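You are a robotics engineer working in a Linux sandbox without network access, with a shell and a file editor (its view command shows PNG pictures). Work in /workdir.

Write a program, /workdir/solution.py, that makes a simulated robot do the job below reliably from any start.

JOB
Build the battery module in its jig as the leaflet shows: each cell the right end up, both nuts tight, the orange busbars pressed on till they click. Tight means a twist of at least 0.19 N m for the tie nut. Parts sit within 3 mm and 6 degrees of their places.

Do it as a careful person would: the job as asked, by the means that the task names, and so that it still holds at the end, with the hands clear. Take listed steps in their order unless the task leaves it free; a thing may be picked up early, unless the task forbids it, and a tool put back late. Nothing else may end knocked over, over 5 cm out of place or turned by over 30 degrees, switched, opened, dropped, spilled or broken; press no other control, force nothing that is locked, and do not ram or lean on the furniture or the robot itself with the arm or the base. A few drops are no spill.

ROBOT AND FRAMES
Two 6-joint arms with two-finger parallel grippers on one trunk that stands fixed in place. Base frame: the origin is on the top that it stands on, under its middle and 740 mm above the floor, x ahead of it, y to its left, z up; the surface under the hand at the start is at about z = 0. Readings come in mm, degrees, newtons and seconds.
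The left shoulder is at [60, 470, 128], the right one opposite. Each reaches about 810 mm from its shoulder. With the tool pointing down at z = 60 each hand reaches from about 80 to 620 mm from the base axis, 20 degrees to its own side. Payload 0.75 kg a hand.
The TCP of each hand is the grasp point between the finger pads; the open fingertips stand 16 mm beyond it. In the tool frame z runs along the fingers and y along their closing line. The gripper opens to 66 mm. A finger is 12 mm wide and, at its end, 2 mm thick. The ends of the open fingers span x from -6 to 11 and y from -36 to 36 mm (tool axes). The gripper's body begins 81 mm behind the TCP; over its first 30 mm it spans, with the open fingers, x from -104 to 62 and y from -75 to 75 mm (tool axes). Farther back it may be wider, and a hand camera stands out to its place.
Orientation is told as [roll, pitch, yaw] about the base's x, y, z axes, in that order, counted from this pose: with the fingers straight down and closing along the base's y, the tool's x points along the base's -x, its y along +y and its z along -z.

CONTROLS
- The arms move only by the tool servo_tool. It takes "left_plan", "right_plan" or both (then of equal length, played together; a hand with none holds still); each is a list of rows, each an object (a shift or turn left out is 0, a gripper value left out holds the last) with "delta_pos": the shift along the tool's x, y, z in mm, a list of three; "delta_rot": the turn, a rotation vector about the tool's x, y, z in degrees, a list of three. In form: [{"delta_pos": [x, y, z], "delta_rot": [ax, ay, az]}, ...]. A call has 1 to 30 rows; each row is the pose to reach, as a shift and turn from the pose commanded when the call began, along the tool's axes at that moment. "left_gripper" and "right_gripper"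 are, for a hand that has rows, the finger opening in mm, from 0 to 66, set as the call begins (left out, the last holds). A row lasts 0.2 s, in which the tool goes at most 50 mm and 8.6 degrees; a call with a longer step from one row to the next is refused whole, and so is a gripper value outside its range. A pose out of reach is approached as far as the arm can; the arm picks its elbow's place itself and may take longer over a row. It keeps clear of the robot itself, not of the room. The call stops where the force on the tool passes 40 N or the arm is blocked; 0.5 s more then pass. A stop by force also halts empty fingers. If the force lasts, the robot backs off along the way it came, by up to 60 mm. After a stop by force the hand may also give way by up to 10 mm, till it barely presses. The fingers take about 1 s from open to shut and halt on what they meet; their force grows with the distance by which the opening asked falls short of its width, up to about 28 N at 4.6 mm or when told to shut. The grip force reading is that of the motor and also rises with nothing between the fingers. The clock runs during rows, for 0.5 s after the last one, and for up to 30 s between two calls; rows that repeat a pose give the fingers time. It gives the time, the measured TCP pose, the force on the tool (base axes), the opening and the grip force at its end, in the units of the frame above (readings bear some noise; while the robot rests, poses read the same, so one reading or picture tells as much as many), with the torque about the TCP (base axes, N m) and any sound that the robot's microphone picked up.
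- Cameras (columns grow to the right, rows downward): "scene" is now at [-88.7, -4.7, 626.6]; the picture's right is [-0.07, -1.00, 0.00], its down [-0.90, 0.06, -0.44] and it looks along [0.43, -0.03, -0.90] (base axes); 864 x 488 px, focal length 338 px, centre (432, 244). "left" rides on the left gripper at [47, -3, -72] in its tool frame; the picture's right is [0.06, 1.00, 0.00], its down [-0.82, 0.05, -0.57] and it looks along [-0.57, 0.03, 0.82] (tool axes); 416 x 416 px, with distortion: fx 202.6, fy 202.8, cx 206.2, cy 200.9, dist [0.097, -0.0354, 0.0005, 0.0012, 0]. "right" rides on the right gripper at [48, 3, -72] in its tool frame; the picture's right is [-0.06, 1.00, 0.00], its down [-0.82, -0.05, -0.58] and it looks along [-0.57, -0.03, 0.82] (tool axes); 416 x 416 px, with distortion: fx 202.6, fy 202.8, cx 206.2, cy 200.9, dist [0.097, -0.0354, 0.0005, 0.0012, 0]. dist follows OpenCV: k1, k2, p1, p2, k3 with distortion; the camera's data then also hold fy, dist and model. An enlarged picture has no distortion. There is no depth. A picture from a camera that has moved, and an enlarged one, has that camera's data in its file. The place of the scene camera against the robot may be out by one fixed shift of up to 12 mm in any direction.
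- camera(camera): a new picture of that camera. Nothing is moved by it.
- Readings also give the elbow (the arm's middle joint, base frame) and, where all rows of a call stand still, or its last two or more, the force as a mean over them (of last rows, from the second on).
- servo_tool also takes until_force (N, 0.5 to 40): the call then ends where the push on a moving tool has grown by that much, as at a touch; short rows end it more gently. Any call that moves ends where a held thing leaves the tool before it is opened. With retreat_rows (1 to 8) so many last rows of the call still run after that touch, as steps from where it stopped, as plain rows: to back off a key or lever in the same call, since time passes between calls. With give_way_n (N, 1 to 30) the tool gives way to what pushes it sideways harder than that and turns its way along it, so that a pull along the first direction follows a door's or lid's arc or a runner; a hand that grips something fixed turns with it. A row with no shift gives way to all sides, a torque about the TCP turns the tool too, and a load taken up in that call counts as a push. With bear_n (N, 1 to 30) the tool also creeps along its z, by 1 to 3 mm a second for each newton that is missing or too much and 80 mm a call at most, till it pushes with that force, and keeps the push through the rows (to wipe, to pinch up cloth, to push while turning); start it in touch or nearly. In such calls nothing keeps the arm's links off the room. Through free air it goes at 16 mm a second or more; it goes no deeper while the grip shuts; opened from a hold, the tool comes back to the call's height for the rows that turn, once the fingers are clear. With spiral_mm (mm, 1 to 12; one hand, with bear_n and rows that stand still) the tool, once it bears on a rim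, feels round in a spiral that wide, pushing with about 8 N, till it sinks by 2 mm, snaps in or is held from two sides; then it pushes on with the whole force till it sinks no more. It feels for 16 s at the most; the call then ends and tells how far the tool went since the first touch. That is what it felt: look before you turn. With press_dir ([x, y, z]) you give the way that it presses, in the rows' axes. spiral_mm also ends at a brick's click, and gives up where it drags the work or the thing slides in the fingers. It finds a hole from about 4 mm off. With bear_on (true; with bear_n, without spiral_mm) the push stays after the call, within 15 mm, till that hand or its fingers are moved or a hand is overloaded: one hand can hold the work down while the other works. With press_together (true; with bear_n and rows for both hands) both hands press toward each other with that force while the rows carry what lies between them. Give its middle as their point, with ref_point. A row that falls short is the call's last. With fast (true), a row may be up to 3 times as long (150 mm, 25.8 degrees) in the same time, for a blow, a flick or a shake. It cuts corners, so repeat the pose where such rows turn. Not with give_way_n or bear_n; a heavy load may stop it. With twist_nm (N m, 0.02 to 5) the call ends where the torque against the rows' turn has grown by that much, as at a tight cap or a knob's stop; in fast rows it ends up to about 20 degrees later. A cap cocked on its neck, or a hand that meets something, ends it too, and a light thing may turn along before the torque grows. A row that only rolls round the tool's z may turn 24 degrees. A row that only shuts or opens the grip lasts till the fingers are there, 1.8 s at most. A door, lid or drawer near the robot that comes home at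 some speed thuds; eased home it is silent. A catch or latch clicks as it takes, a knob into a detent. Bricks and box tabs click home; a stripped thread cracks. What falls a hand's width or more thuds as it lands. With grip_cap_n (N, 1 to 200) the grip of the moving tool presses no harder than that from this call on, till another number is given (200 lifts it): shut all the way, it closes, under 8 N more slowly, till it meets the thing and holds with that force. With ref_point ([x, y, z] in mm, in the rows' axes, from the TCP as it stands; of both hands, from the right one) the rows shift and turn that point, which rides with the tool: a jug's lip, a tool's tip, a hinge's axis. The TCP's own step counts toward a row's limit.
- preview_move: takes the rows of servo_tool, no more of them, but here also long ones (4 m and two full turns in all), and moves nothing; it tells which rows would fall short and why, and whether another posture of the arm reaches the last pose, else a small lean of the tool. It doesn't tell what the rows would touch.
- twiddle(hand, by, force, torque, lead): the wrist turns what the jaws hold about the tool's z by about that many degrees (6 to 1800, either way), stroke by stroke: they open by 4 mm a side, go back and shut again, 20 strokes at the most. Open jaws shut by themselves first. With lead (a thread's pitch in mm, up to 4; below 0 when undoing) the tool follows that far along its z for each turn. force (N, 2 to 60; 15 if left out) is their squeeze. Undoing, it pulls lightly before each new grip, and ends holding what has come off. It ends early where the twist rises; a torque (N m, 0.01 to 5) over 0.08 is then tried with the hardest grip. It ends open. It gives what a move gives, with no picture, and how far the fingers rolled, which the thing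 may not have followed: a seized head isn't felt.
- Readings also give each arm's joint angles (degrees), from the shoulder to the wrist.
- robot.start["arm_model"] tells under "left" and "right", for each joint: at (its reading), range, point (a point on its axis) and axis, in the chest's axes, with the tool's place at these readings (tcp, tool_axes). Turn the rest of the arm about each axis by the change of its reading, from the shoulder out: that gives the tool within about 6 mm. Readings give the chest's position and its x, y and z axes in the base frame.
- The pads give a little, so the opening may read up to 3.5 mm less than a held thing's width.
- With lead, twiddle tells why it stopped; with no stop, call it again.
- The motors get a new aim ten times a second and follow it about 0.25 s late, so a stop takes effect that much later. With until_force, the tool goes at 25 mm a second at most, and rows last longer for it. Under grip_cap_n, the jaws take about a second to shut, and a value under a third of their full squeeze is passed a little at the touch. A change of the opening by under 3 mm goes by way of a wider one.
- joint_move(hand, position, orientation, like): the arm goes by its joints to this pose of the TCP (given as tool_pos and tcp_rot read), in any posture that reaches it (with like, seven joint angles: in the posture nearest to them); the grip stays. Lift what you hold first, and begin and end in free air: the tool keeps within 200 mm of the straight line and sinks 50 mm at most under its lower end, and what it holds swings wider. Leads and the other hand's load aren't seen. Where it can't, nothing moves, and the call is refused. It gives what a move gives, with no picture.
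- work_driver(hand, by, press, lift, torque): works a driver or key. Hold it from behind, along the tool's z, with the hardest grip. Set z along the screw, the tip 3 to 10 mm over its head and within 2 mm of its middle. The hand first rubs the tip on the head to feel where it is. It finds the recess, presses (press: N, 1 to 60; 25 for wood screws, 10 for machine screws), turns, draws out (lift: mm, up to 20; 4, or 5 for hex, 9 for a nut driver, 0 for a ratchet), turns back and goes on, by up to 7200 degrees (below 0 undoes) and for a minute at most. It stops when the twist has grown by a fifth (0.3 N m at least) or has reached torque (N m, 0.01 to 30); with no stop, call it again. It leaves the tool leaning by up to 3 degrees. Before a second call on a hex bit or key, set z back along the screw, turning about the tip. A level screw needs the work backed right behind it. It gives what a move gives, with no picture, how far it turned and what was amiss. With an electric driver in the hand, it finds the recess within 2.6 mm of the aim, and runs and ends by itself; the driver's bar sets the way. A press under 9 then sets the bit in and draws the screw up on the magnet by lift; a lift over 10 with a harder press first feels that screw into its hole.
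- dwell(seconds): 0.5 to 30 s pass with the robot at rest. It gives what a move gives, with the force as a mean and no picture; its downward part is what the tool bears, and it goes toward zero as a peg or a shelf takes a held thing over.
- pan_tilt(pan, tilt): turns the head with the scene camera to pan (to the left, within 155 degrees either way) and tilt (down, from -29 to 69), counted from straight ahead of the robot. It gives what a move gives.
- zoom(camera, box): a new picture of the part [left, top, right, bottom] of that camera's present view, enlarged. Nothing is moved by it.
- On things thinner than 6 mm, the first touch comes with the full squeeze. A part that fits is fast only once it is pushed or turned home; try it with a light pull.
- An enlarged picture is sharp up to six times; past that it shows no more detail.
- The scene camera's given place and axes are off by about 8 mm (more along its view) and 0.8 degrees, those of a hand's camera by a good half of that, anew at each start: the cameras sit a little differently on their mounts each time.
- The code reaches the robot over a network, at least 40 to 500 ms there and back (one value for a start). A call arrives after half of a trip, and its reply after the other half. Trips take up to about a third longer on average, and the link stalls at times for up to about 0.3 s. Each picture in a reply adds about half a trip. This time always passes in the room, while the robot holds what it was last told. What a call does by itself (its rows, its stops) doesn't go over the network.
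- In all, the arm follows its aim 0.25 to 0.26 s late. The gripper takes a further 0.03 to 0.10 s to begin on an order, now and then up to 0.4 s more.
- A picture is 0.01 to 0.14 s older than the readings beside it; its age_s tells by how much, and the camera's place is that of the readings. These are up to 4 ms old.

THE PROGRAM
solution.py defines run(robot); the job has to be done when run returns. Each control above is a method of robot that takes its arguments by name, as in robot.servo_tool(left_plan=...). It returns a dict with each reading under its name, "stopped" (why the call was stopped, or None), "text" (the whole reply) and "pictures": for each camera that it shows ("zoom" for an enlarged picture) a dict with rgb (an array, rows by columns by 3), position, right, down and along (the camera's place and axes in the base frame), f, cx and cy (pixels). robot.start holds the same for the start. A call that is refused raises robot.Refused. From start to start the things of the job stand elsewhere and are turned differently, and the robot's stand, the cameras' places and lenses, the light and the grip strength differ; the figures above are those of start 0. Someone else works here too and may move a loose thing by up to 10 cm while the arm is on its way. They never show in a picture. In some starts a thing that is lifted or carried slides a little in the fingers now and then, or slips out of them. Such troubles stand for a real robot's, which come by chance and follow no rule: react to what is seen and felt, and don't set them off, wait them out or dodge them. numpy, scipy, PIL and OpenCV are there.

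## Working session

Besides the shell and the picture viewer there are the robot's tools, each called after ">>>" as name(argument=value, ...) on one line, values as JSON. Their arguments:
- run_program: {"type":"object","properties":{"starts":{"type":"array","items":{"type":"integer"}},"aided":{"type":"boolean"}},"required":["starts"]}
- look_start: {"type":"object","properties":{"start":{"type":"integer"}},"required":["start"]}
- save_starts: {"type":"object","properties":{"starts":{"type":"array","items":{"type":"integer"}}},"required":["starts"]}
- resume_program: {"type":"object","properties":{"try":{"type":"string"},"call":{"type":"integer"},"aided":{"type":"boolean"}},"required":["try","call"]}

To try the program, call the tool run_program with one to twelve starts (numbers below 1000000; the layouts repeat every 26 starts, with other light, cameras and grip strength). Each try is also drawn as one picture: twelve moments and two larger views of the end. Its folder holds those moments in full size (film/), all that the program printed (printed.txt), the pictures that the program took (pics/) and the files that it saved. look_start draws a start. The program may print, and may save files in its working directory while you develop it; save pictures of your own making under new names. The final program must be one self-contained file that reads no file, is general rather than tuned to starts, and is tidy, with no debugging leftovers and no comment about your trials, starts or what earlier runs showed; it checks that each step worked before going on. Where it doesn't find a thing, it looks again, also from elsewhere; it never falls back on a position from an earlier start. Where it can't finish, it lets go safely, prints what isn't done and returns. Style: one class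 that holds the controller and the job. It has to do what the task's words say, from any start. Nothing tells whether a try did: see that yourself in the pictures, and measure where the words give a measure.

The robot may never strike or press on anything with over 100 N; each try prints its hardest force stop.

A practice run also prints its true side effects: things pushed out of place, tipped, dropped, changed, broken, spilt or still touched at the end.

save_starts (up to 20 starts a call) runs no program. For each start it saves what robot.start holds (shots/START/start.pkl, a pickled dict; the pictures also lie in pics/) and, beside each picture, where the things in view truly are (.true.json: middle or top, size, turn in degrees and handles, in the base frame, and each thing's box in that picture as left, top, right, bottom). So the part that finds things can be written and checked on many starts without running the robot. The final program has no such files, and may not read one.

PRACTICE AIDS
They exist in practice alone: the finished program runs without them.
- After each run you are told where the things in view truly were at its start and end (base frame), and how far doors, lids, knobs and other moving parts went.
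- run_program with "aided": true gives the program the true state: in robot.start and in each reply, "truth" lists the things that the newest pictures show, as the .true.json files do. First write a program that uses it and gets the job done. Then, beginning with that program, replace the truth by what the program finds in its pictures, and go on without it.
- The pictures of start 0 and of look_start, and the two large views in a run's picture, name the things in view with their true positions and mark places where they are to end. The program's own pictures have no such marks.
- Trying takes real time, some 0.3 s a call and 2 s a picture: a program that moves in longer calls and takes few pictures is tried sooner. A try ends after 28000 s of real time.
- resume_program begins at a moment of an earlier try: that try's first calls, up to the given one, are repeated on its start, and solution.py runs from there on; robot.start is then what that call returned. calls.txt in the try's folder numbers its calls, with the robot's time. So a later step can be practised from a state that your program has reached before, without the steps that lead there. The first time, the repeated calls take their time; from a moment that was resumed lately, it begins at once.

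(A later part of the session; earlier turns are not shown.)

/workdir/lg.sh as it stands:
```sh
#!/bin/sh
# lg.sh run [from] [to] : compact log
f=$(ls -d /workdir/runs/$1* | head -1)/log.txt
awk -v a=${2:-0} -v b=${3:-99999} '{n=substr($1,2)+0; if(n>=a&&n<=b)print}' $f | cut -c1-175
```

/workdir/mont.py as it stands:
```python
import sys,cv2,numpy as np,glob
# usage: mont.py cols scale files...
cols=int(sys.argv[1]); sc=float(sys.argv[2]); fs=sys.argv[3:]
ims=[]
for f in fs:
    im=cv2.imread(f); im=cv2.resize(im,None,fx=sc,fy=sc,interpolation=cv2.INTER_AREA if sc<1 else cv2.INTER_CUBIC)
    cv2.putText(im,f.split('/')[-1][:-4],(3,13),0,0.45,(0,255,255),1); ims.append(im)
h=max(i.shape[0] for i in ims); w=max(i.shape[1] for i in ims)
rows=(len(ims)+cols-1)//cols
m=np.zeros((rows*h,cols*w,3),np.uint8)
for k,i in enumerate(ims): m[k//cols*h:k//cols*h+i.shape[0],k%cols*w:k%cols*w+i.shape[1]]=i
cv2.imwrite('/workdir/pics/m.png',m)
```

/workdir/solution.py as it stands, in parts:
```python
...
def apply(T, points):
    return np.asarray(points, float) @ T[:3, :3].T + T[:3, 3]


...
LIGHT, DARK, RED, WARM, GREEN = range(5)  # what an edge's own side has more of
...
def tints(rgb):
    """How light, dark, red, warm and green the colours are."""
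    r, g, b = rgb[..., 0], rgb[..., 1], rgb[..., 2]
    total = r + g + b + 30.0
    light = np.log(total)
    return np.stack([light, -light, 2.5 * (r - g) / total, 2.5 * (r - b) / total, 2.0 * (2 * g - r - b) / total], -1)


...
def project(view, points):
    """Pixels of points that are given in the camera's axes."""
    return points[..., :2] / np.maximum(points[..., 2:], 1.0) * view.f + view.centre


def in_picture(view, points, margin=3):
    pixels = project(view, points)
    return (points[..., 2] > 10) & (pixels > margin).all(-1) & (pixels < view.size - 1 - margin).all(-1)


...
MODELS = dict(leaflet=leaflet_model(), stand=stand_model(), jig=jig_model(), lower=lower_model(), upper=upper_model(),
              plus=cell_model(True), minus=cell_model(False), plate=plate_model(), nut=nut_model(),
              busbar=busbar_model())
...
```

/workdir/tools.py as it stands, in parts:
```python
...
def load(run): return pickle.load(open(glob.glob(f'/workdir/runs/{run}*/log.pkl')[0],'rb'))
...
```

```bash
cd /workdir; grep -n "CHECKPOINT 14" runs/041*/log.txt | cut -c1-100; n=$(grep "CHECKPOINT 14" runs/041_start62/log.txt | sed 's/\[\([0-9]*\)\].*/\1/'); ./lg.sh 041_start62 $n 540 | grep -v -E "sees (plus|minus|leaflet|nut|busbar)" | cut -c1-150 | awk '/s sees upper.* NO/{c++; if(c>6)next} {print}' | head -120
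```

```text
runs/041_start52/log.txt:1378:[414] CHECKPOINT 14 t=626.4 real=652
runs/041_start53/log.txt:1310:[394] CHECKPOINT 14 t=606.4 real=605
runs/041_start54/log.txt:1200:[456] CHECKPOINT 14 t=895.5 real=768
runs/041_start56/log.txt:1279:[434] CHECKPOINT 14 t=667.2 real=639
runs/041_start60/log.txt:1408:[481] CHECKPOINT 14 t=733.1 real=688
runs/041_start62/log.txt:1336:[416] CHECKPOINT 14 t=661.9 real=657
runs/041_start63/log.txt:1392:[507] CHECKPOINT 14 t=861.4 real=790
runs/041_start64/log.txt:1213:[413] CHECKPOINT 14 t=650.2 real=652
[416]    s sees jig12 ok n=223 share=0.94 surp=1.3 step=[-1.8   0.24  2.09  0.08 -0.05 -0.03]
[416]    s sees lower14 ok n=124 share=0.60 surp=1.4 step=[-0.4   0.11  1.89  0.08 -0.03 -0.05]
[416]    s sees plate28 ok n=103 share=0.56 surp=3.6 step=[-2.75  0.81  7.67  0.48  0.62  0.11]
[416] ** verified plate [-0.87 -1.48  0.9  -0.08  0.46  0.24] 2.0 1.6
[416] CHECKPOINT 14 t=661.9 real=657
[416] ** choice upper right 1.8 0.5 180 [ -1.08   0.    19.25  12.56  -0.   179.56]
[417] r move to [ 294.9 -306.1   83.7] err=[ 0.6   1.52  0.4   0.17 -0.2  -0.21] F=[1.6, 0.6, 4.2] g=65.9 
[418]    r sees upper15 ok n=262 share=1.00 surp=3.5 step=[-2.64  0.92 -2.07 -0.52  0.17  0.05]
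[419] r move to [ 294.1 -305.7   37.9] err=[-0.03  0.24 -0.09  0.01 -0.06 -0.21] F=[1.8, 0.9, 3.6] g=65.9 
[420]    r sees upper15 NO n=263 share=0.00 surp=0.0 step=[0. 0. 0. 0. 0. 0.]
[421]    r sees upper15 NO n=263 share=0.08 surp=3.9 step=[-19.07  -5.02   1.19  -0.01  -0.01   1.15]
[421] ** MISHAP the upper holder it is not where it was seen
[423] r move (contact) to [ 293.8 -305.9   65.7] err=[ 0.03  0.14 -1.59  0.02  0.15 -0.11] F=[-0.3, -1.3, -4.6] g=65.9 
[424] r move to [ 328.7 -439.3  227.7] err=[-1.48  0.23 -1.78  0.04  0.44  0.25] F=[-0.8, 0.2, -4.4] g=65.9 
[433]    s sees upper15 ok n=362 share=1.00 surp=0.9 step=[-0.06  1.61  1.48 -0.06  0.04 -0.74]
[433]    s sees upper15 ok n=362 share=0.65 surp=0.8 step=[ 0.46  1.41  1.1  -0.05  0.03 -0.73]
[433]    s sees upper15 ok n=362 share=0.65 surp=0.8 step=[-0.21 -0.63  1.18 -0.05  0.04 -0.74]
[433]    s sees upper15 NO n=362 share=0.49 surp=0.9 step=[-0.12 -3.08  0.38 -0.02  0.01 -0.66]
[433]    s sees upper15 NO n=362 share=0.50 surp=0.9 step=[-0.94  3.16  0.54 -0.03  0.02 -0.71]
[433]    s sees upper15 NO n=362 share=0.37 surp=0.5 step=[-0.41 -1.14  0.37 -0.02  0.01 -0.64]
[433]    s sees upper15 NO n=327 share=0.42 surp=0.4 step=[-0.42  1.    0.12 -0.02  0.01 -0.68]
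[433]    s sees upper15 NO n=362 share=0.27 surp=0.9 step=[-0.41 -3.56 -0.28  0.01  0.01 -0.66]
[433] found upper 1.99 [ 206. -310.    0.] 90
[433]    s sees upper15 ok n=362 share=1.00 surp=0.9 step=[-0.06  1.61  1.48 -0.06  0.04 -0.74]
[433] ** choice upper right 1.6 0.5 180 [ -1.08   0.    19.25  12.56  -0.   179.56]
[435] r move to [ 205.9 -306.7   83.2] err=[-0.67  1.19  0.02  0.12  0.01  0.29] F=[0.6, 0.9, 4.1] g=65.9 
[436]    r sees upper15 ok n=263 share=0.98 surp=2.0 step=[-1.99 -0.31 -0.99 -0.28  0.07  0.1 ]
[437] r move to [ 206.  -306.2   38.7] err=[ 0.53  1.43  0.56 -0.13  0.02  0.24] F=[0.8, 0.8, 3.8] g=65.9 
[438]    r sees upper15 ok n=263 share=0.99 surp=0.6 step=[-0.33  0.2  -0.08  0.03  0.03  0.07]
[439] r move to [ 206.  -306.4   38.2] err=[ 0.64  0.95 -0.06  0.11  0.12  0.18] F=[4.4, 5.7, -1.1] g=65.9 
[440] r move to [ 205.4 -307.4   38.4] err=[ 0.14  0.05  0.23 -0.07 -0.09  0.06] F=[6.0, 4.1, -1.5] g=65.9 
[441] r move (contact) to [ 206.1 -308.1   18.6] err=[ 0.82 -0.8  -0.63  0.13  0.15 -0.28] F=[1.0, 0.1, 4.6] g=65.9 
[442] r move to [ 205.5 -308.5   19. ] err=[ 0.28 -1.19 -0.28 -0.19  0.33 -0.46] F=[1.1, -1.0, -6.0] g=65.9 
[443] r move to [ 205.5 -308.3   19.2] err=[ 0.28 -0.99 -0.08 -0.19  0.23  0.23] F=[4.3, 3.0, -3.0] g=65.9 
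[444] ** gripped 61.1 26.1 [ 0.37 -0.53 -0.06  0.05  0.04  0.11]
[445] r move (contact) to [ 206.9 -308.8   22. ] err=[-0.3  -1.38 -0.12  0.15 -0.16  0.22] F=[-0.7, -0.2, -8.6] g=61.1 
[446] r move (contact) to [ 208.5 -307.8   64.4] err=[-0.77 -1.09  0.33  0.02 -0.13 -0.07] F=[-0.1, 1.0, -6.9] g=61.1 
[447]    r sees upper15 ok n=259 share=0.86 surp=0.7 step=[ 0.43  0.53 -0.23  0.11 -0.08 -0.11]
[447] ** in hand [   2.76   -0.05   19.21  -12.45    0.2  -179.36] 61.1
[448] r move to [266.9   5.2 139.3] err=[ 0.55 -3.32 -4.32 -0.47  0.2   0.01] F=[-4.8, -10.1, -2.7] g=61.1 
[449]    r sees upper15 ok n=264 share=0.75 surp=0.3 step=[-0.01  0.06 -0.05 -0.03 -0.05 -0.03]
[449] ** in hand [   2.72   -0.05   19.26  -12.49    0.28 -179.34] 61.1
[450] r move to [267.4   8.5 143.1] err=[ 0.66 -0.01 -0.86 -0.16  0.1   0.09] F=[-4.9, -11.8, -3.9] g=61.1 
[451] r move (contact) to [267.1  10.4 128. ] err=[ 0.31  1.91  2.16  0.24 -0.1  -0.18] F=[1.8, 3.4, 2.7] g=61.1 
[452]    r sees upper15 ok n=264 share=0.76 surp=0.2 step=[-0.02  0.03 -0.01 -0.01 -0.03 -0.01]
[452] ** in hand [   2.69   -0.04   19.29  -12.52    0.34 -179.32] 61.1
[453] r move to [265.7  10.  128.7] err=[-1.05  1.5   2.8   0.3  -0.14 -0.15] F=[5.8, 15.3, 1.3] g=61.1 
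[454] r move to [266.5   9.6 126.9] err=[-0.25  1.1   1.    0.3  -0.04 -0.04] F=[0.7, 2.5, 2.3] g=61.1 
[455] r move to [265.7   7.6 123.9] err=[-0.94 -0.9  -2.1  -0.31  0.13 -0.11] F=[0.4, -1.3, -1.6] g=61.1 
[456] r move to [266.2   8.  124.8] err=[-0.43 -0.5  -1.1  -0.1   0.04 -0.12] F=[-1.3, -2.8, -5.5] g=61.1 
[457] r move to [267.    9.  126.8] err=[ 0.28  0.51  0.9   0.21 -0.15 -0.05] F=[-2.4, -8.5, -5.5] g=61.1 
[458] r move to [266.1   8.7 126.3] err=[-0.61  0.21  0.4  -0.1   0.04 -0.12] F=[-4.3, -7.8, -1.1] g=61.1 
[459] r move to [266.6   8.7 126.4] err=[-0.11  0.21  0.4  -0.01  0.14 -0.01] F=[1.7, 6.3, -1.8] g=61.1 
[460] r move (contact) to [266.9  10.1 121.7] err=[ 0.22  1.49  7.83  0.61 -0.15 -0.1 ] F=[0.7, 1.8, 16.4] g=61.1 
[461]    r sees upper15 ok n=265 share=0.77 surp=0.6 step=[-0.01 -0.11  0.02 -0.4  -0.05 -0.  ]
[461] ** in hand [   2.79   -0.04   19.25  -13.14    0.42 -179.27] 61.1
[461] ** lowered 20 [-1.37  0.01 28.05  0.31  0.14 -0.12]
[462] r move (contact) to [267.3   9.3 130.4] err=[ 0.74 -0.64  2.8   0.3  -0.08  0.06] F=[-0.7, -1.2, -6.3] g=61.1 
[463] r move (contact) to [268.1   8.5 126.3] err=[ 1.37  0.01  0.42  0.47 -0.18  0.06] F=[0.5, 0.7, 1.3] g=61.1 
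[464]    r sees upper15 ok n=265 share=0.79 surp=0.2 step=[ 0.01 -0.03  0.   -0.03  0.03  0.  ]
[464] ** in hand [   2.82   -0.05   19.25  -13.19    0.39 -179.26] 61.1
[465] r move to [267.9   8.8 124.9] err=[ 1.28  0.37 -1.03  0.03 -0.13 -0.04] F=[-3.2, -6.7, -1.7] g=61.1 
[466] r move to [266.1   8.3 127.4] err=[-0.51 -0.23  1.47  0.03 -0.02 -0.03] F=[5.1, 10.9, -0.1] g=61.1 
[467] r move (contact) to [265.8   9.  115.3] err=[-0.86  0.45  1.39  0.13  0.06  0.04] F=[0.3, 1.2, 2.8] g=61.1 
[468]    r sees upper15 ok n=265 share=0.78 surp=0.2 step=[ 0.   -0.04  0.01 -0.02 -0.03 -0.  ]
[468] ** in hand [   2.85   -0.05   19.24  -13.23    0.43 -179.26] 61.1
[468] ** lowered 20 [-0.31 -1.02 21.57 -0.02  0.12  0.03]
[469] r move (contact) to [265.7   8.5 105.7] err=[-0.98 -0.06  1.8   0.21  0.11  0.11] F=[0.0, 2.2, 3.2] g=61.1 
[470]    r sees upper15 ok n=258 share=0.81 surp=0.1 step=[-0.01 -0.02  0.01 -0.04  0.01  0.01]
[470] ** in hand [   2.87   -0.05   19.22  -13.29    0.42 -179.26] 61.1
[470] ** lowered 10 [ 0.05 -1.09 12.05 -0.13  0.13  0.15]
[471] r move (contact) to [266.1   9.5  95.8] err=[-0.55  0.88  4.95  0.01  0.1  -0.22] F=[1.0, 2.3, 15.1] g=61.1 
[472]    r sees upper15 ok n=253 share=0.85 surp=0.3 step=[-0.01  0.01 -0.05 -0.04  0.05  0.01]
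[472] ** in hand [   2.87   -0.04   19.26  -13.35    0.34 -179.26] 61.1
[472] ** lowered -3 [-0.84 -0.53  2.12 -0.23 -0.1  -0.08]
[474] r move (contact) to [267.9  10.1 140.5] err=[ 0.56  0.44  3.8   0.42 -0.2   0.22] F=[-0.4, -1.1, -5.9] g=66.1 
[475]    r sees upper15 ok n=250 share=0.79 surp=3.2 step=[ 1.27 -2.89  2.03 -1.16 -0.48  0.22]
[476] r move to [ 334.9 -440.   230.7] err=[ 4.99  1.37  0.89  0.38 -0.11  0.53] F=[7.0, 1.6, 2.1] g=66.1 
[477]    s sees jig12 ok n=178 share=0.93 surp=1.0 step=[-0.16 -0.07 -0.3   0.06 -0.11 -0.02]
[477]    s sees lower14 ok n=119 share=0.58 surp=1.8 step=[ 0.68  0.82  0.24  0.1  -0.04  0.01]
[477]    s sees upper15 ok n=348 share=0.97 surp=5.0 step=[ 0.28  1.17 -3.51  0.92  0.46 -0.44]
[477] ** verified upper [ 0.82  0.02  2.93 -0.14 -0.39 -0.16] 0.9 3.7
[477] ** MISHAP the upper holder it does not sit in its place
[486]    s sees upper15 ok n=346 share=0.97 surp=1.8 step=[ 0.04  0.49 -1.21  0.13 -0.02 -0.06]
[486]    s sees upper15 ok n=346 share=0.97 surp=1.9 step=[ 0.06  0.48 -1.27  0.14  0.01 -0.05]
[486]    s sees upper15 ok n=18 share=1.00 surp=1.1 step=[-0.58  0.25  0.08 -0.04  0.    0.05]
[486] ** choice upper left 1.0 0.5 0 [ 1.08 -0.   19.25 -0.   -8.   -0.  ]
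[487] l move to [269.5  10.4 165.5] err=[ 2.93  3.66  4.87 -0.25 -0.23  0.29] F=[-3.6, 7.2, -3.0] g=65.8 
[488]    l sees upper15 NO n=251 share=0.70 surp=7.0 step=[0.17 3.74 2.32 1.91 0.09 0.32]
[489]    l sees upper15 NO n=251 share=0.43 surp=4.7 step=[-0.12  4.68  3.31  1.11  0.22  0.17]
[489] ** MISHAP the upper holder it is not where it was seen
[491] l move (contact) to [270.7   9.4 196.4] err=[ 1.68 -0.32  0.4  -0.29 -0.21  0.14] F=[-6.0, 12.6, -5.9] g=65.8 
[492] l move to [334.9 439.4 230.2] err=[ 3.98 -0.91  0.37  0.05 -0.21 -0.32] F=[6.8, -2.0, 3.3] g=65.8 
[503] l move to [381.  330.  230.2] err=[ 1.34  0.69  0.27 -0.17 -0.33  0.17] F=[1.4, -0.5, 1.7] g=65.8 
[504]    l sees jig12 ok n=95 share=0.88 surp=1.7 step=[ 0.35  1.71 -0.84  0.16  0.13 -0.03]
[504]    l sees lower14 ok n=18 share=0.89 surp=1.9 step=[ 0.51 -0.74  0.46 -0.04 -0.02 -0.01]
[505] l move to [331.2  91.2 233.3] err=[ 1.27  1.49  3.41 -0.48 -0.29  0.22] F=[1.9, -0.9, 1.6] g=65.8 
[506]    l sees jig12 ok n=119 share=0.74 surp=1.3 step=[ 0.34 -0.88  0.48  0.01 -0.03  0.24]
[506]    l sees lower14 NO n=78 share=0.32 surp=2.1 step=[ 0.76 -0.08 -0.06  0.01  0.05  0.05]
[506]    l sees plate28 NO n=98 share=0.00 surp=0.0 step=[0. 0. 0. 0. 0. 0.]
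[507] l move to [151.6 196.9 229.3] err=[ 2.27 -2.85 -0.26  0.14 -0.05  0.22] F=[2.0, -5.1, 2.6] g=65.8 
[510] l move to [330.4 439.6 232.9] err=[-0.72 -0.28  3.12 -0.1   0.23 -0.21] F=[-4.0, -0.7, -1.0] g=65.8 
[512] r move to [ 379.3 -329.1  231.6] err=[-0.31 -0.03  1.72  0.14 -0.31  0.02] F=[0.3, 0.0, 0.9] g=66.1 
[513]    r sees jig12 ok n=68 share=0.75 surp=2.0 step=[-1.16 -3.27 -2.61 -0.4   0.01  0.11]
[517] r move to [330.  -89.8 230.6] err=[-0.98  1.27  0.85  0.29 -0.16  0.2 ] F=[2.4, 4.0, 2.1] g=66.1 
[518]    r sees jig12 ok n=113 share=0.79 surp=2.0 step=[ 0.01 -0.32  1.   -0.23  0.16 -0.29]
[518]    r sees lower14 NO n=62 share=0.29 surp=2.5 step=[0.76 0.61 0.17 0.   0.04 0.03]
[518]    r sees plate28 NO n=80 share=0.00 surp=0.0 step=[0. 0. 0. 0. 0. 0.]
[519] r move to [ 153.6 -198.2  231.7] err=[ 2.31  2.08  1.96  0.39 -0.18 -0.26] F=[2.7, 5.2, 4.6] g=66.1 
[522] r move to [ 331.3 -438.8  230.9] err=[ 1.33  1.14  0.99  0.11 -0.49  0.06] F=[5.2, 2.5, 3.1] g=66.1 
[522] ** MISHAP the upper holder none was found
[533] l move to [381.4 330.2 230.9] err=[ 1.72  0.86  0.95 -0.1  -0.24  0.24] F=[1.4, -0.4, 1.5] g=65.8 
[534]    l sees jig12 ok n=95 share=0.85 surp=2.0 step=[-0.34  1.88 -0.34  0.11  0.18 -0.18]
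[534]    l sees lower14 ok n=19 share=0.84 surp=2.1 step=[ 0.69 -0.75  0.33 -0.04 -0.02 -0.03]
[535] l move to [331.6  91.6 235.7] err=[ 1.53  1.91  5.79 -0.34 -0.33  0.29] F=[-5.7, 7.8, -5.2] g=65.8 
[536]    l sees jig12 ok n=121 share=0.74 surp=1.7 step=[ 0.54 -0.97  0.45  0.03 -0.04  0.35]
[536]    l sees lower14 NO n=78 share=0.31 surp=2.0 step=[ 0.72 -0.03 -0.07  0.    0.05  0.01]
[536]    l sees plate28 NO n=99 share=0.00 surp=0.0 step=[0. 0. 0. 0. 0. 0.]
[537] l move to [151.5 197.3 230. ] err=[ 2.17 -2.44  0.36 -0.31 -0.22  0.17] F=[2.9, -6.5, 3.5] g=65.8 
[540] l move to [330.3 439.9 232.3] err=[-0.75  0.02  2.5   0.01  0.23 -0.09] F=[-2.7, -0.1, 0.8] g=65.8 
```

```bash
cd /workdir; for s in 52 53 54 56 60 63 64; do echo == $s; n=$(grep "CHECKPOINT 14" runs/041_start$s/log.txt | sed 's/\[\([0-9]*\)\].*/\1/');  m=$(grep "CHECKPOINT 15" runs/041_start$s/log.txt | sed 's/\[\([0-9]*\)\].*/\1/'); ./lg.sh 041_start$s $n $m | grep -E "lowered|choice|verified upper|MISHAP" | cut -c1-110; done
```

```text
== 52
[414] ** choice upper right 1.8 0.5 180 [ -1.08   0.    19.25  12.56  -0.   179.56]
[431] ** lowered 20 [-0.4  -0.39 26.55  0.03  0.43  0.04]
[437] ** lowered 20 [-1.14  0.41 27.84  0.2   0.22  0.24]
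[447] ** lowered 20 [-0.94 -1.04 26.18 -0.24  0.41  0.1 ]
[456] ** lowered 20 [-0.9   0.63 27.93  0.38  0.42 -0.09]
[462] ** lowered 20 [-1.89  0.49 27.94  0.11  0.54 -0.1 ]
[467] ** lowered 20 [-0.43 -0.09 26.53 -0.13  0.53 -0.01]
[468] ** MISHAP the upper holder it catches on its way in
[483] ** choice upper right 3.3 0.5 180 [ -1.08   0.    19.25  12.56  -0.   179.56]
[500] ** lowered 20 [ 0.1  -0.42 23.05 -0.   -1.31  0.07]
[506] ** lowered 20 [-0.95 -0.59 26.89 -0.21  0.38 -0.09]
[512] ** lowered 20 [-0.75 -0.8  24.77 -0.25 -0.1  -0.01]
[514] ** lowered 10 [-0.05 -1.1  10.47 -0.46 -2.62 -0.09]
[519] ** lowered 20 [-1.01  0.62 28.96  0.12  0.54  0.21]
[527] ** lowered 20 [-0.42 -1.4  27.27 -0.24  0.41  0.04]
[534] ** lowered 20 [ 0.49  0.16 20.49  0.07 -0.56  0.01]
[536] ** lowered 10 [ 0.11  0.09 10.35 -0.26 -0.41  0.02]
[538] ** lowered -3 [-0.13  0.29  1.23 -0.22  0.11  0.09]
[543] ** verified upper [ 1.32 -1.28  2.13 -0.14 -0.27 -0.29] 2.2 2.6
[543] ** choice nut right 0.6 0.6 220 [  0.   0.  21.   0.   0. 180.]
== 53
[394] ** choice upper right 5.4 0.6 180 [ -0.01   0.    19.31  21.94  -0.   178.66]
[413] ** lowered 20 [-0.94 -0.31 26.97 -0.19 -0.07 -0.07]
[422] ** lowered 20 [ 0.04 -0.61 18.58 -0.06 -0.07 -0.18]
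[424] ** lowered 10 [ 0.16 -0.46 10.46 -0.01 -0.12 -0.12]
[426] ** lowered -3 [-0.12 -0.43  2.33  0.04 -0.31 -0.17]
[432] ** verified upper [ 0.42 -1.19  2.33 -0.12 -0.13 -0.24] 1.7 2.6
[432] ** choice nut right 0.6 0.6 220 [  0.   0.  21.   0.   0. 180.]
== 54
[456] ** choice upper right 0.6 0.4 180 [ -1.08   0.    19.25  12.56  -0.   179.56]
[474] ** lowered 20 [-0.47  0.53 25.65  0.17  0.31  0.09]
[480] ** lowered 20 [-0.21  0.43 20.04  0.16  0.04  0.12]
[482] ** lowered 10 [-0.25  0.04 10.99  0.09 -0.08  0.08]
[484] ** lowered -3 [-0.42  0.26 -0.18  0.09  0.29  0.26]
[489] ** verified upper [ 0.36 -0.24  1.09 -0.34 -0.06  0.05] 0.5 1.2
[489] ** choice nut right 0.8 0.6 200 [  0.   0.  21.   0.   0. 180.]
== 56
[434] ** choice upper right 2.2 0.6 180 [ -1.08   0.    19.25  12.56  -0.   179.56]
[450] ** lowered 20 [ 0.64 -0.32 19.4   0.17 -0.06  0.12]
[452] ** lowered 10 [ 0.62 -0.36  9.58  0.07 -0.15 -0.01]
[454] ** lowered -3 [ 0.34 -0.22  0.09 -0.25  0.19 -0.03]
[459] ** verified upper [ 0.87 -0.27  0.33 -0.1   0.25  0.01] 0.9 0.8
[459] ** choice nut right 0.7 0.7 220 [  0.   0.  21.   0.   0. 180.]
== 60
[481] ** choice upper right 2.2 0.5 180 [ -1.08   0.    19.25  12.56  -0.   179.56]
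[497] ** lowered 20 [-0.08  0.42 21.15  0.    0.13  0.07]
[499] ** lowered 10 [ 0.61 -0.38 11.42 -0.05 -0.03  0.  ]
[501] ** lowered -3 [ 0.04 -0.22  0.95 -0.11  0.18 -0.09]
[506] ** verified upper [ 0.58 -0.11  0.56 -0.1   0.16  0.05] 0.6 0.9
[506] ** choice nut right 0.8 0.7 220 [  0.   0.  21.   0.   0. 180.]
== 63
[507] ** choice upper right 2.4 0.4 180 [ -1.08   0.    19.25  12.56  -0.   179.56]
[533] ** lowered 20 [ 0.5  -0.08 20.56 -0.   -0.08  0.35]
[535] ** lowered 10 [ 0.63 -0.2   9.4  -0.07 -0.29 -0.15]
[537] ** lowered -3 [-0.06 -0.04  0.16  0.02  0.27  0.12]
[542] ** verified upper [ 0.17 -0.27  0.31 -0.16  0.03  0.01] 0.3 0.4
[542] ** choice nut right 0.9 0.6 240 [  0.   0.  21.   0.   0. 180.]
== 64
[413] ** choice upper right 2.2 0.5 180 [ -1.08   0.    19.25  12.56  -0.   179.56]
[431] ** lowered 20 [-0.69  0.38 26.05  0.18  0.18 -0.06]
[437] ** lowered 20 [-0.79  0.48 25.85  0.16  0.19 -0.05]
[443] ** lowered 20 [-0.73  0.03 20.61 -0.05 -0.07 -0.12]
[445] ** lowered 10 [-0.53  0.24 10.69 -0.04 -0.16  0.01]
[447] ** lowered -3 [-1.64  0.39  0.42 -0.2   0.14  0.2 ]
[452] ** verified upper [0.09 0.24 0.32 0.   0.2  0.08] 0.4 0.7
[452] ** choice nut right 0.9 0.7 200 [  0.   0.  21.   0.   0. 180.]
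```

```bash
cd /workdir; grep -h MISHAP runs/041_start{52,60,63}/log.txt; ./lg.sh 041_start52 38 62 | grep -v "sees [pmnb]" | cut -c1-170; cat runs/041_start52/replies.txt | head -5 | cut -c1-300
```

```text
[50] ** MISHAP the lower holder the right arm did not get where it was sent
[468] ** MISHAP the upper holder it catches on its way in
[274] ** MISHAP a plus-up cell it sits badly in the hand
[553] ** MISHAP a tie nut it is not in the hand
[38] r move to [ 332.2 -439.3  228.5] err=[ 1.86  0.88 -1.68 -0.17  0.29 -0.13] F=[2.5, 0.5, -1.7] g=66.1 
[38] ** choice lower right 1.4 0.5 0 [ -0.37   0.    21.3   18.82  -0.   179.01]
[39] r move to [  86.8 -245.9   92.5] err=[ 0.53  0.11  1.06  0.12 -0.19 -0.11] F=[0.8, 0.5, 4.6] g=66.1 
[40]    r sees lower14 ok n=342 share=0.89 surp=3.8 step=[ 8.3  -3.72 -2.19 -0.32  0.07 -0.5 ]
[41] r move to [  95.9 -244.4   46.2] err=[-0.38  0.04 -0.1   0.16  0.    0.32] F=[-0.4, 0.7, 5.0] g=66.1 
[42]    r sees lower14 ok n=335 share=0.84 surp=1.2 step=[ 0.92  0.12  0.01 -0.03 -0.01 -0.07]
[43] r move to [  97.1 -245.8   45.4] err=[ 0.22 -1.13 -0.93 -0.28  0.09 -0.17] F=[-1.0, -5.8, -1.0] g=66.1 
[44] r move to [  96.9 -244.2   46.3] err=[ 0.13  0.47 -0.03  0.04 -0.16  0.13] F=[0.7, 0.7, -2.4] g=66.1 
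[45] r move (contact) to [  97.4 -244.    21.5] err=[ 0.48  0.65  0.21  0.23  0.22 -0.28] F=[-0.5, 0.9, 5.5] g=66.1 
[46] ** gripped 61.0 21.2 [ 0.57  0.46 -0.    0.22  0.22 -0.29]
[47] r move (contact) to [  96.8 -237.5   23.3] err=[ 0.55 -2.49 -0.98 -0.27 -0.04  0.05] F=[-0.3, -7.7, -2.4] g=61.0 
[48] r move (contact) to [  93.7 -223.1   62.9] err=[-0.76 -1.86 -3.39 -0.75  0.14 -0.15] F=[2.4, 0.6, -9.3] g=61.0 
[49]    r sees lower14 ok n=324 share=0.77 surp=0.4 step=[ 0.29  0.18 -0.05  0.22 -0.33 -0.11]
[49] ** in hand [  5.2   -0.03  20.71  18.33  -0.68 178.84] 61.0
[50] r move to [ 132.7 -150.   146.2] err=[-140.08 -109.68   69.68   -3.63   -0.24  -22.06] F=[2.6, 7.6, 1.3] g=0.0 stopped in row 11 (right hand): the held thing left th
[50] ** MISHAP the lower holder the right arm did not get where it was sent
[52] r move (contact) to [ 130.4 -154.1  181.9] err=[-1.4  -2.54  5.97  1.19 -0.1   0.24] F=[1.0, 1.2, -5.3] g=10.3 
[54] r move to [ 331.5 -439.5  225.6] err=[ 1.31  0.66 -4.32 -0.02  0.61 -0.05] F=[2.0, 1.6, -1.9] g=10.3 
50 servo_tool stopped in row 11 (right hand): the held thing left the tool; the commanded pose is now the measured one ['heard: thud', 'stopped in row 11 (right hand): the held thing left the tool; the commanded pose is now the measured one']
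657 servo_tool stopped in row 3 (right hand): the torque grew by the amount asked; the commanded pose is now the measured one ['stopped in row 3 (right hand): the torque grew by the amount asked; the commanded pose is now the measured one']
805 servo_tool stopped in row 3 (left hand): the torque grew by the amount asked; the commanded pose is now the measured one ['stopped in row 3 (left hand): the torque grew by the amount asked; the commanded pose is now the measured one']
828 servo_tool stopped in row 2 (left hand): the torque grew by the amount asked; the commanded pose is now the measured one ['stopped in row 2 (left hand): the torque grew by the amount asked; the commanded pose is now the measured one']
843 servo_tool stopped in row 2 (left hand): the torque grew by the amount asked; the commanded pose is now the measured one ['stopped in row 2 (left hand): the torque grew by the amount asked; the commanded pose is now the measured one']
```

```bash
cd /workdir; ./lg.sh 041_start63 543 570 | grep -v "s sees" | cut -c1-170 | head -30; head -3 runs/041_start63/replies.txt | cut -c1-250;  ./lg.sh 041_start60 262 310 | grep -v "s sees" | grep -v -E "sees (jig|lower|minus|busbar)" | cut -c1-170 | head -60; head -3 runs/041_start60/replies.txt | cut -c1-250
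```

```text
[543] r move to [ 320.4 -213.3   86. ] err=[ 0.1   1.34 -0.22 -0.08  0.06  0.1 ] F=[0.8, 0.5, 4.4] g=37.9 
[544]    r sees nut32 ok n=52 share=0.74 surp=1.2 step=[ 0.04 -0.16  0.19 -0.23  0.28  0.  ]
[545] r move to [ 319.1 -215.3   40.3] err=[-1.36 -0.77 -0.85  0.1  -0.19  0.17] F=[1.3, 1.2, 3.8] g=37.9 
[546]    r sees nut32 ok n=56 share=0.91 surp=0.7 step=[-0.17 -0.16  0.03  0.17 -0.02  0.  ]
[546]    r sees busbar29 ok n=102 share=0.88 surp=2.7 step=[-1.36  1.39  1.35  0.09 -0.2   0.34]
[547] r move to [ 320.4 -216.7   40.3] err=[-0.18 -1.1  -0.85 -0.14  0.07 -0.08] F=[-1.2, -1.4, -4.7] g=37.9 
[548] r move to [ 319.5 -215.3   40.5] err=[-1.08  0.3  -0.65 -0.05  0.03  0.03] F=[-0.6, -0.7, -1.9] g=37.9 
[549] r move to [ 321.3 -216.4   40.8] err=[ 0.72 -0.9  -0.35  0.22  0.12  0.13] F=[-0.6, 0.2, -1.9] g=37.9 
[550] r move to [ 321.2 -215.3   41.7] err=[ 0.62  0.21  0.56 -0.05  0.03  0.13] F=[-4.0, -5.0, -2.1] g=37.9 
[551] r move (contact) to [ 320.  -215.7   21.7] err=[-0.59 -0.2   0.52 -0.1   0.16 -0.28] F=[0.6, 0.7, 3.3] g=37.9 
[552] ** gripped 0.0 18.9 [-0.72 -0.35 -0.03 -0.1   0.15 -0.35]
[553] r move (contact) to [ 319.6 -215.3   65. ] err=[-0.17  0.53 -1.21 -0.3   0.28 -0.47] F=[-0.7, -1.2, -5.7] g=0.0 
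[553] ** MISHAP a tie nut it is not in the hand
[555] r move (contact) to [ 320.2 -213.7   94.4] err=[-0.07  0.92 -2.06 -0.26  0.37 -0.38] F=[0.1, -1.4, -5.9] g=10.2 
[556] r move to [ 333.5 -438.5  228.4] err=[ 3.31  1.33 -1.92 -0.24  0.53  0.37] F=[4.5, 1.2, -0.7] g=10.2 
[565] found nut 1.84 [ 349. -141.    0.] 0
[565] ** choice nut right 0.9 0.6 240 [  0.   0.  21.   0.   0. 180.]
[566] r move to [ 350.5 -142.1   87.1] err=[ 0.52 -0.77  1.01 -0.07 -0.08 -0.16] F=[1.6, 1.0, 3.3] g=38.1 
[567]    r sees nut32 ok n=52 share=0.88 surp=0.9 step=[-0.33  0.01  0.34 -0.25 -0.09 -0.02]
[567]    r sees busbar29 ok n=97 share=1.00 surp=2.6 step=[-0.77  1.04  0.27  0.   -0.21 -0.21]
[568] r move to [ 350.7 -141.8   41.5] err=[ 0.12  0.01  0.47  0.02 -0.12 -0.04] F=[1.2, 1.3, 4.0] g=38.1 
[569]    r sees nut32 ok n=56 share=0.91 surp=0.7 step=[ 0.24  0.06  0.26  0.11 -0.04  0.01]
[569]    r sees jig12 ok n=15 share=1.00 surp=2.3 step=[ 1.04  0.49 -1.09 -0.07 -0.08 -0.09]
[569]    r sees busbar29 ok n=79 share=0.98 surp=2.5 step=[-0.32  0.94  0.27  0.18  0.09  0.05]
[569]    r sees busbar31 ok n=44 share=1.00 surp=1.6 step=[-0.48  0.12  0.41  0.15 -0.07  0.06]
[570] r move (contact) to [ 351.3 -142.3   21.2] err=[ 0.72  0.17  0.21 -0.16  0.2   0.06] F=[1.4, 0.4, 3.2] g=38.1 
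681 servo_tool stopped in row 3 (right hand): the torque grew by the amount asked; the commanded pose is now the measured one ['stopped in row 3 (right hand): the torque grew by the amount asked; the commanded pose is now the measured one']
815 servo_tool stopped in row 10 (left hand): the torque grew by the amount asked; the commanded pose is now the measured one ['stopped in row 10 (left hand): the torque grew by the amount asked; the commanded pose is now the measured one']
848 servo_tool None ['heard: snap']
[262]    l sees plus18 ok n=34 share=1.00 surp=0.6 step=[-0.   -0.24 -0.1   0.04 -0.03  0.01]
[262] ** in hand [13.49 -1.38 67.55  1.39 10.61  0.22] 20.2
[262] ** lowered -3 [ 0.95  0.29 -0.27  0.13 -0.39 -0.03]
[264] l move (contact) to [253.8 -54.5 125.4] err=[ 0.72  0.17 -0.07  0.13 -0.22  0.01] F=[0.1, 0.8, -4.9] g=27.0 
[265]    l sees plus18 ok n=60 share=1.00 surp=2.1 step=[-0.41  2.15  1.25  1.66  0.17 -0.04]
[265] ** verified plus [-1.11  0.2   0.59  0.07  1.2  -0.07] 1.1 0.6
[265] CHECKPOINT 8 t=403.1 real=430
[265] ** choice plus left 6.0 0.7 220 [ 1.08 -0.   69.25 -0.   -8.   -0.  ]
[266] l move to [284.7 274.1 142.5] err=[ 1.7  -1.62 -1.46  0.12  0.02  0.06] F=[6.1, -4.4, 0.2] g=33.0 
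[267]    l sees plus21 ok n=67 share=1.00 surp=2.1 step=[-0.85 -0.53 -0.12  0.05  0.61 -0.01]
[267]    l sees plate28 ok n=46 share=1.00 surp=2.7 step=[ 1.5   0.01  0.56 -0.24 -0.2   0.1 ]
[268] l move to [282.2 275.7 100. ] err=[-0.46  0.31  1.17  0.24 -0.27 -0.05] F=[0.1, -0.9, 3.9] g=33.0 
[269]    l sees plus21 ok n=67 share=1.00 surp=0.9 step=[-0.   -0.19  0.43 -0.05 -0.06  0.  ]
[269]    l sees plate28 ok n=58 share=1.00 surp=1.5 step=[-0.28 -0.11 -0.12 -0.21 -0.08 -0.16]
[270] l move (contact) to [283.2 275.6  74.7] err=[ 0.54  0.43  0.87  0.19 -0.21 -0.03] F=[0.7, -0.6, 4.0] g=33.0 
[271] ** gripped 19.9 33.5 [ 0.45  0.62  0.1  -0.1   0.09  0.37]
[272] l move (contact) to [282.5 276.7 118. ] err=[-0.62  0.93 -0.95  0.13  0.06 -0.15] F=[0.3, -0.7, -6.8] g=19.9 
[273]    l sees plus21 NO n=78 share=1.00 surp=2.3 step=[ 3.11  2.19 -0.11  1.35 -2.49 -0.17]
[274]    l sees plus21 NO n=78 share=1.00 surp=0.6 step=[ 3.14  2.21 -0.06  1.34 -2.48 -0.21]
[274] ** MISHAP a plus-up cell it sits badly in the hand
[276] l move to [331.3 439.4 228.3] err=[ 0.21 -0.58 -2.01  0.03  0.2  -0.25] F=[2.5, -0.9, -1.3] g=19.9 
[277] ** aside [136. -90.   0.] 0.06892894597613776 126
[279] l move to [137.  -89.7  90.8] err=[ 1.12  0.6  -3.61  0.1   0.22  0.38] F=[-0.6, 9.6, -1.4] g=19.9 
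[280]    l sees plus21 ok n=78 share=1.00 surp=0.5 step=[-0.29  3.45 -0.77  3.18  0.07 -0.06]
[281] l move to [135.3 -89.5  95.7] err=[-0.8   0.44  0.48 -0.06  0.1  -0.19] F=[3.3, -17.0, 0.2] g=19.9 
[282] l move (contact) to [136.6 -91.3  70.2] err=[ 0.55 -1.44  3.96 -0.09  0.21 -0.01] F=[1.0, -6.3, 12.1] g=19.9 
[284] l move (contact) to [137.6 -90.8 112.5] err=[ 0.13 -1.37  0.84 -0.09 -0.04  0.06] F=[0.3, 1.2, -4.9] g=26.9 
[286] l move to [334.8 439.7 229.6] err=[ 3.72 -0.14 -0.38  0.08 -0.07 -0.07] F=[5.4, -1.2, 2.0] g=26.9 
[295] ** choice plus right 0.8 0.7 340 [ -1.08   0.    69.25  12.56  -0.   179.56]
[296] r move to [136.7 -88.7 138.5] err=[ 0.15  1.74 -0.73  0.2  -0.21 -0.18] F=[-0.7, -2.5, 0.8] g=33.1 
[297]    r sees plus21 ok n=97 share=1.00 surp=0.9 step=[ 0.57 -1.67  0.57 -0.06  0.07 -0.52]
[298] r move to [136.1 -91.   94.4] err=[-1.06  0.84  0.02  0.05 -0.14  0.22] F=[-0.6, 0.7, 5.1] g=33.1 
[299]    r sees plus21 ok n=97 share=1.00 surp=0.5 step=[-0.07 -0.3  -0.12 -0.04  0.03 -0.04]
[300] r move to [136.5 -91.5  94. ] err=[-0.63  0.47 -0.31  0.01  0.05 -0.02] F=[0.8, 6.1, -1.3] g=33.1 
[301] r move (contact) to [139.  -92.6  71. ] err=[ 1.85 -0.66  1.71  0.19 -0.04 -0.15] F=[-0.5, 1.0, 4.2] g=33.1 
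[302] r move to [137.7 -92.1  70.3] err=[ 0.55 -0.17  1.03  0.28 -0.15 -0.26] F=[-0.7, -6.6, 0.6] g=33.1 
[303] ** gripped 20.0 33.1 [ 0.35  0.42  0.23  0.17 -0.13 -0.27]
[304] r move (contact) to [138.1 -92.2 114.2] err=[ 0.63 -0.67 -0.3  -0.18  0.14  0.24] F=[0.1, 0.7, -5.9] g=20.0 
[305]    r sees plus21 ok n=83 share=0.97 surp=1.5 step=[ 0.1   1.06 -0.67 -0.13  0.51  0.66]
[305] ** in hand [ 10.54   0.49  69.33  13.14   0.95 178.63] 20.0
[306] r move to [289.6 -53.9 166.9] err=[ 0.28 -0.91  0.47  0.05 -0.13 -0.11] F=[0.0, 1.3, 3.5] g=20.0 
[307]    r sees plus21 ok n=79 share=1.00 surp=0.8 step=[-0.02 -0.   -0.41 -0.34  0.04 -0.11]
[307]    r sees plus18 ok n=71 share=0.97 surp=3.5 step=[ 0.12 -2.65 -0.48 -1.37 -0.01 -0.38]
[307] ** in hand [ 10.61   0.51  69.74  13.67   1.01 178.67] 20.0
[308] r move (contact) to [290.6 -54.1 109. ] err=[ 1.36 -0.52  2.25 -0.39 -0.01 -0.22] F=[1.1, 1.1, 2.4] g=20.0 
[309]    r sees plus21 ok n=79 share=1.00 surp=0.4 step=[ 0.06  0.02  0.    0.03 -0.07  0.29]
[309] ** in hand [ 10.58   0.47  69.74  13.61   0.96 178.39] 20.0
[310] r move to [288.8 -53.4 108.5] err=[-0.43  0.16  1.68  0.08 -0.02  0.06] F=[7.3, 10.7, -0.1] g=20.0 
611 servo_tool stopped in row 10 (right hand): the torque grew by the amount asked; the commanded pose is now the measured one ['stopped in row 10 (right hand): the torque grew by the amount asked; the commanded pose is now the measured one']
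751 servo_tool stopped in row 10 (left hand): the torque grew by the amount asked; the commanded pose is now the measured one ['stopped in row 10 (left hand): the torque grew by the amount asked; the commanded pose is now the measured one']
779 servo_tool None ['heard: snap']
```

```bash
cd /workdir; python crop.py 041_start60 3 120 273:plus- 274:plus 280:plus- 2>&1 | tail -3; r=runs/041_start60/v; python mont.py 3 0.8 $r/0269.jpg $r/0273.jpg $r/0280.jpg
```

```text
(no output)
```

View /workdir/pics/m.png

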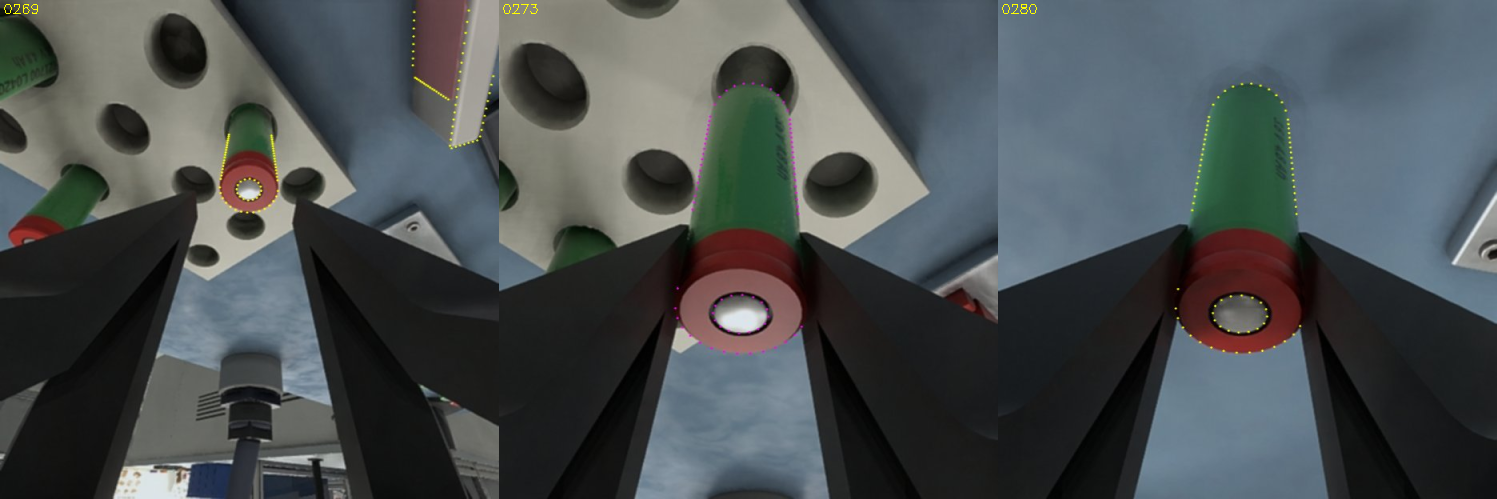

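```bash
cd /workdir; cat > t36.py <<'E'
import pickle,glob,numpy as np,cv2
from solution import *
R={}
for f in sorted(glob.glob('runs/041*/dev.pkl')+glob.glob('runs/038*/dev.pkl')+glob.glob('runs/033*/dev.pkl')):
    d=pickle.load(open(f,'rb')); loc={}
    for v in d['views']:
        ms=[m for m in v['matches'] if m['kind'] in('plus','minus','lower') and m['share']>0.9-0.25*(m['kind']=='lower') and (m['found'] or m['parent']=='tool')]
        if not ms: continue
        rgb=cv2.imdecode(v['im'],1)[:,:,::-1].astype(np.float32); view=Record(tints=tints(rgb),size=np.array(rgb.shape[1::-1]),f=v['f'],centre=v['centre'])
        for m in ms:
            for pts,red in MODELS[m['kind']].marks:
                P=apply(m['T'],pts)
                if not in_picture(view,P).all() or not (m['parent']=='tool' or m['parent'] is None and v['cam']=='scene'): continue
                u=np.rint(project(view,P)).astype(int); loc.setdefault((m['kind'],red),[]).append(np.median(view.tints[u[:,1],u[:,0],RED]))
    print(f[5:17],{f'{k[0]}{int(k[1])}':(np.percentile(x,[0,3]) if k[1] else np.percentile(x,[97,100])).round(2).tolist() for k,x in sorted(loc.items())})
E
python t36.py
```

```text
033_start6/d {'lower1': [0.89, 0.9], 'minus0': [0.02, 0.02], 'plus1': [0.5, 0.66]}
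033_start7/d {'lower1': [0.69, 0.7], 'minus0': [0.03, 0.03], 'plus1': [0.52, 0.69]}
033_start8/d {'lower1': [0.77, 0.77], 'minus0': [0.05, 0.05], 'plus1': [1.1, 1.1]}
033_start9/d {'lower1': [0.85, 0.85], 'minus0': [0.03, 0.03], 'plus1': [0.38, 0.71]}
038_start3/d {'lower1': [0.75, 0.76], 'minus0': [0.03, 0.03], 'plus1': [0.64, 0.65]}
038_start6/d {'lower1': [0.89, 0.89], 'minus0': [0.02, 0.02], 'plus1': [0.49, 0.65]}
038_start8/d {'lower0': [-0.01, -0.01], 'lower1': [0.71, 0.74], 'minus0': [0.05, 0.06], 'plus1': [0.52, 0.6]}
038_start9/d {'lower1': [0.85, 0.85], 'minus0': [0.02, 0.03], 'plus1': [0.42, 0.71]}
041_start52/ {'lower0': [0.01, 0.02], 'lower1': [0.74, 0.75], 'minus0': [0.0, 0.0], 'plus1': [0.58, 0.61]}
041_start53/ {'lower0': [0.01, 0.01], 'lower1': [0.77, 0.77], 'minus0': [0.04, 0.04], 'plus1': [0.66, 0.68]}
041_start54/ {'lower0': [0.06, 0.06], 'lower1': [0.93, 0.93], 'minus0': [0.06, 0.06], 'plus1': [0.56, 0.72]}
041_start56/ {'lower0': [0.0, 0.0], 'lower1': [0.79, 0.79], 'minus0': [0.01, 0.01], 'plus1': [0.65, 0.68]}
041_start60/ {'lower0': [0.02, 0.02], 'lower1': [0.82, 0.83], 'minus0': [0.03, 0.03], 'plus1': [0.29, 0.32]}
041_start62/ {'lower0': [0.04, 0.04], 'lower1': [0.62, 0.69], 'minus0': [0.09, 0.09], 'plus1': [0.63, 0.65]}
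041_start63/ {'lower0': [0.05, 0.05], 'lower1': [0.82, 0.83], 'minus0': [0.08, 0.08], 'plus1': [0.62, 0.62]}
041_start64/ {'lower0': [0.02, 0.02], 'lower1': [0.88, 0.88], 'minus0': [0.05, 0.06], 'plus1': [0.69, 0.7]}
```

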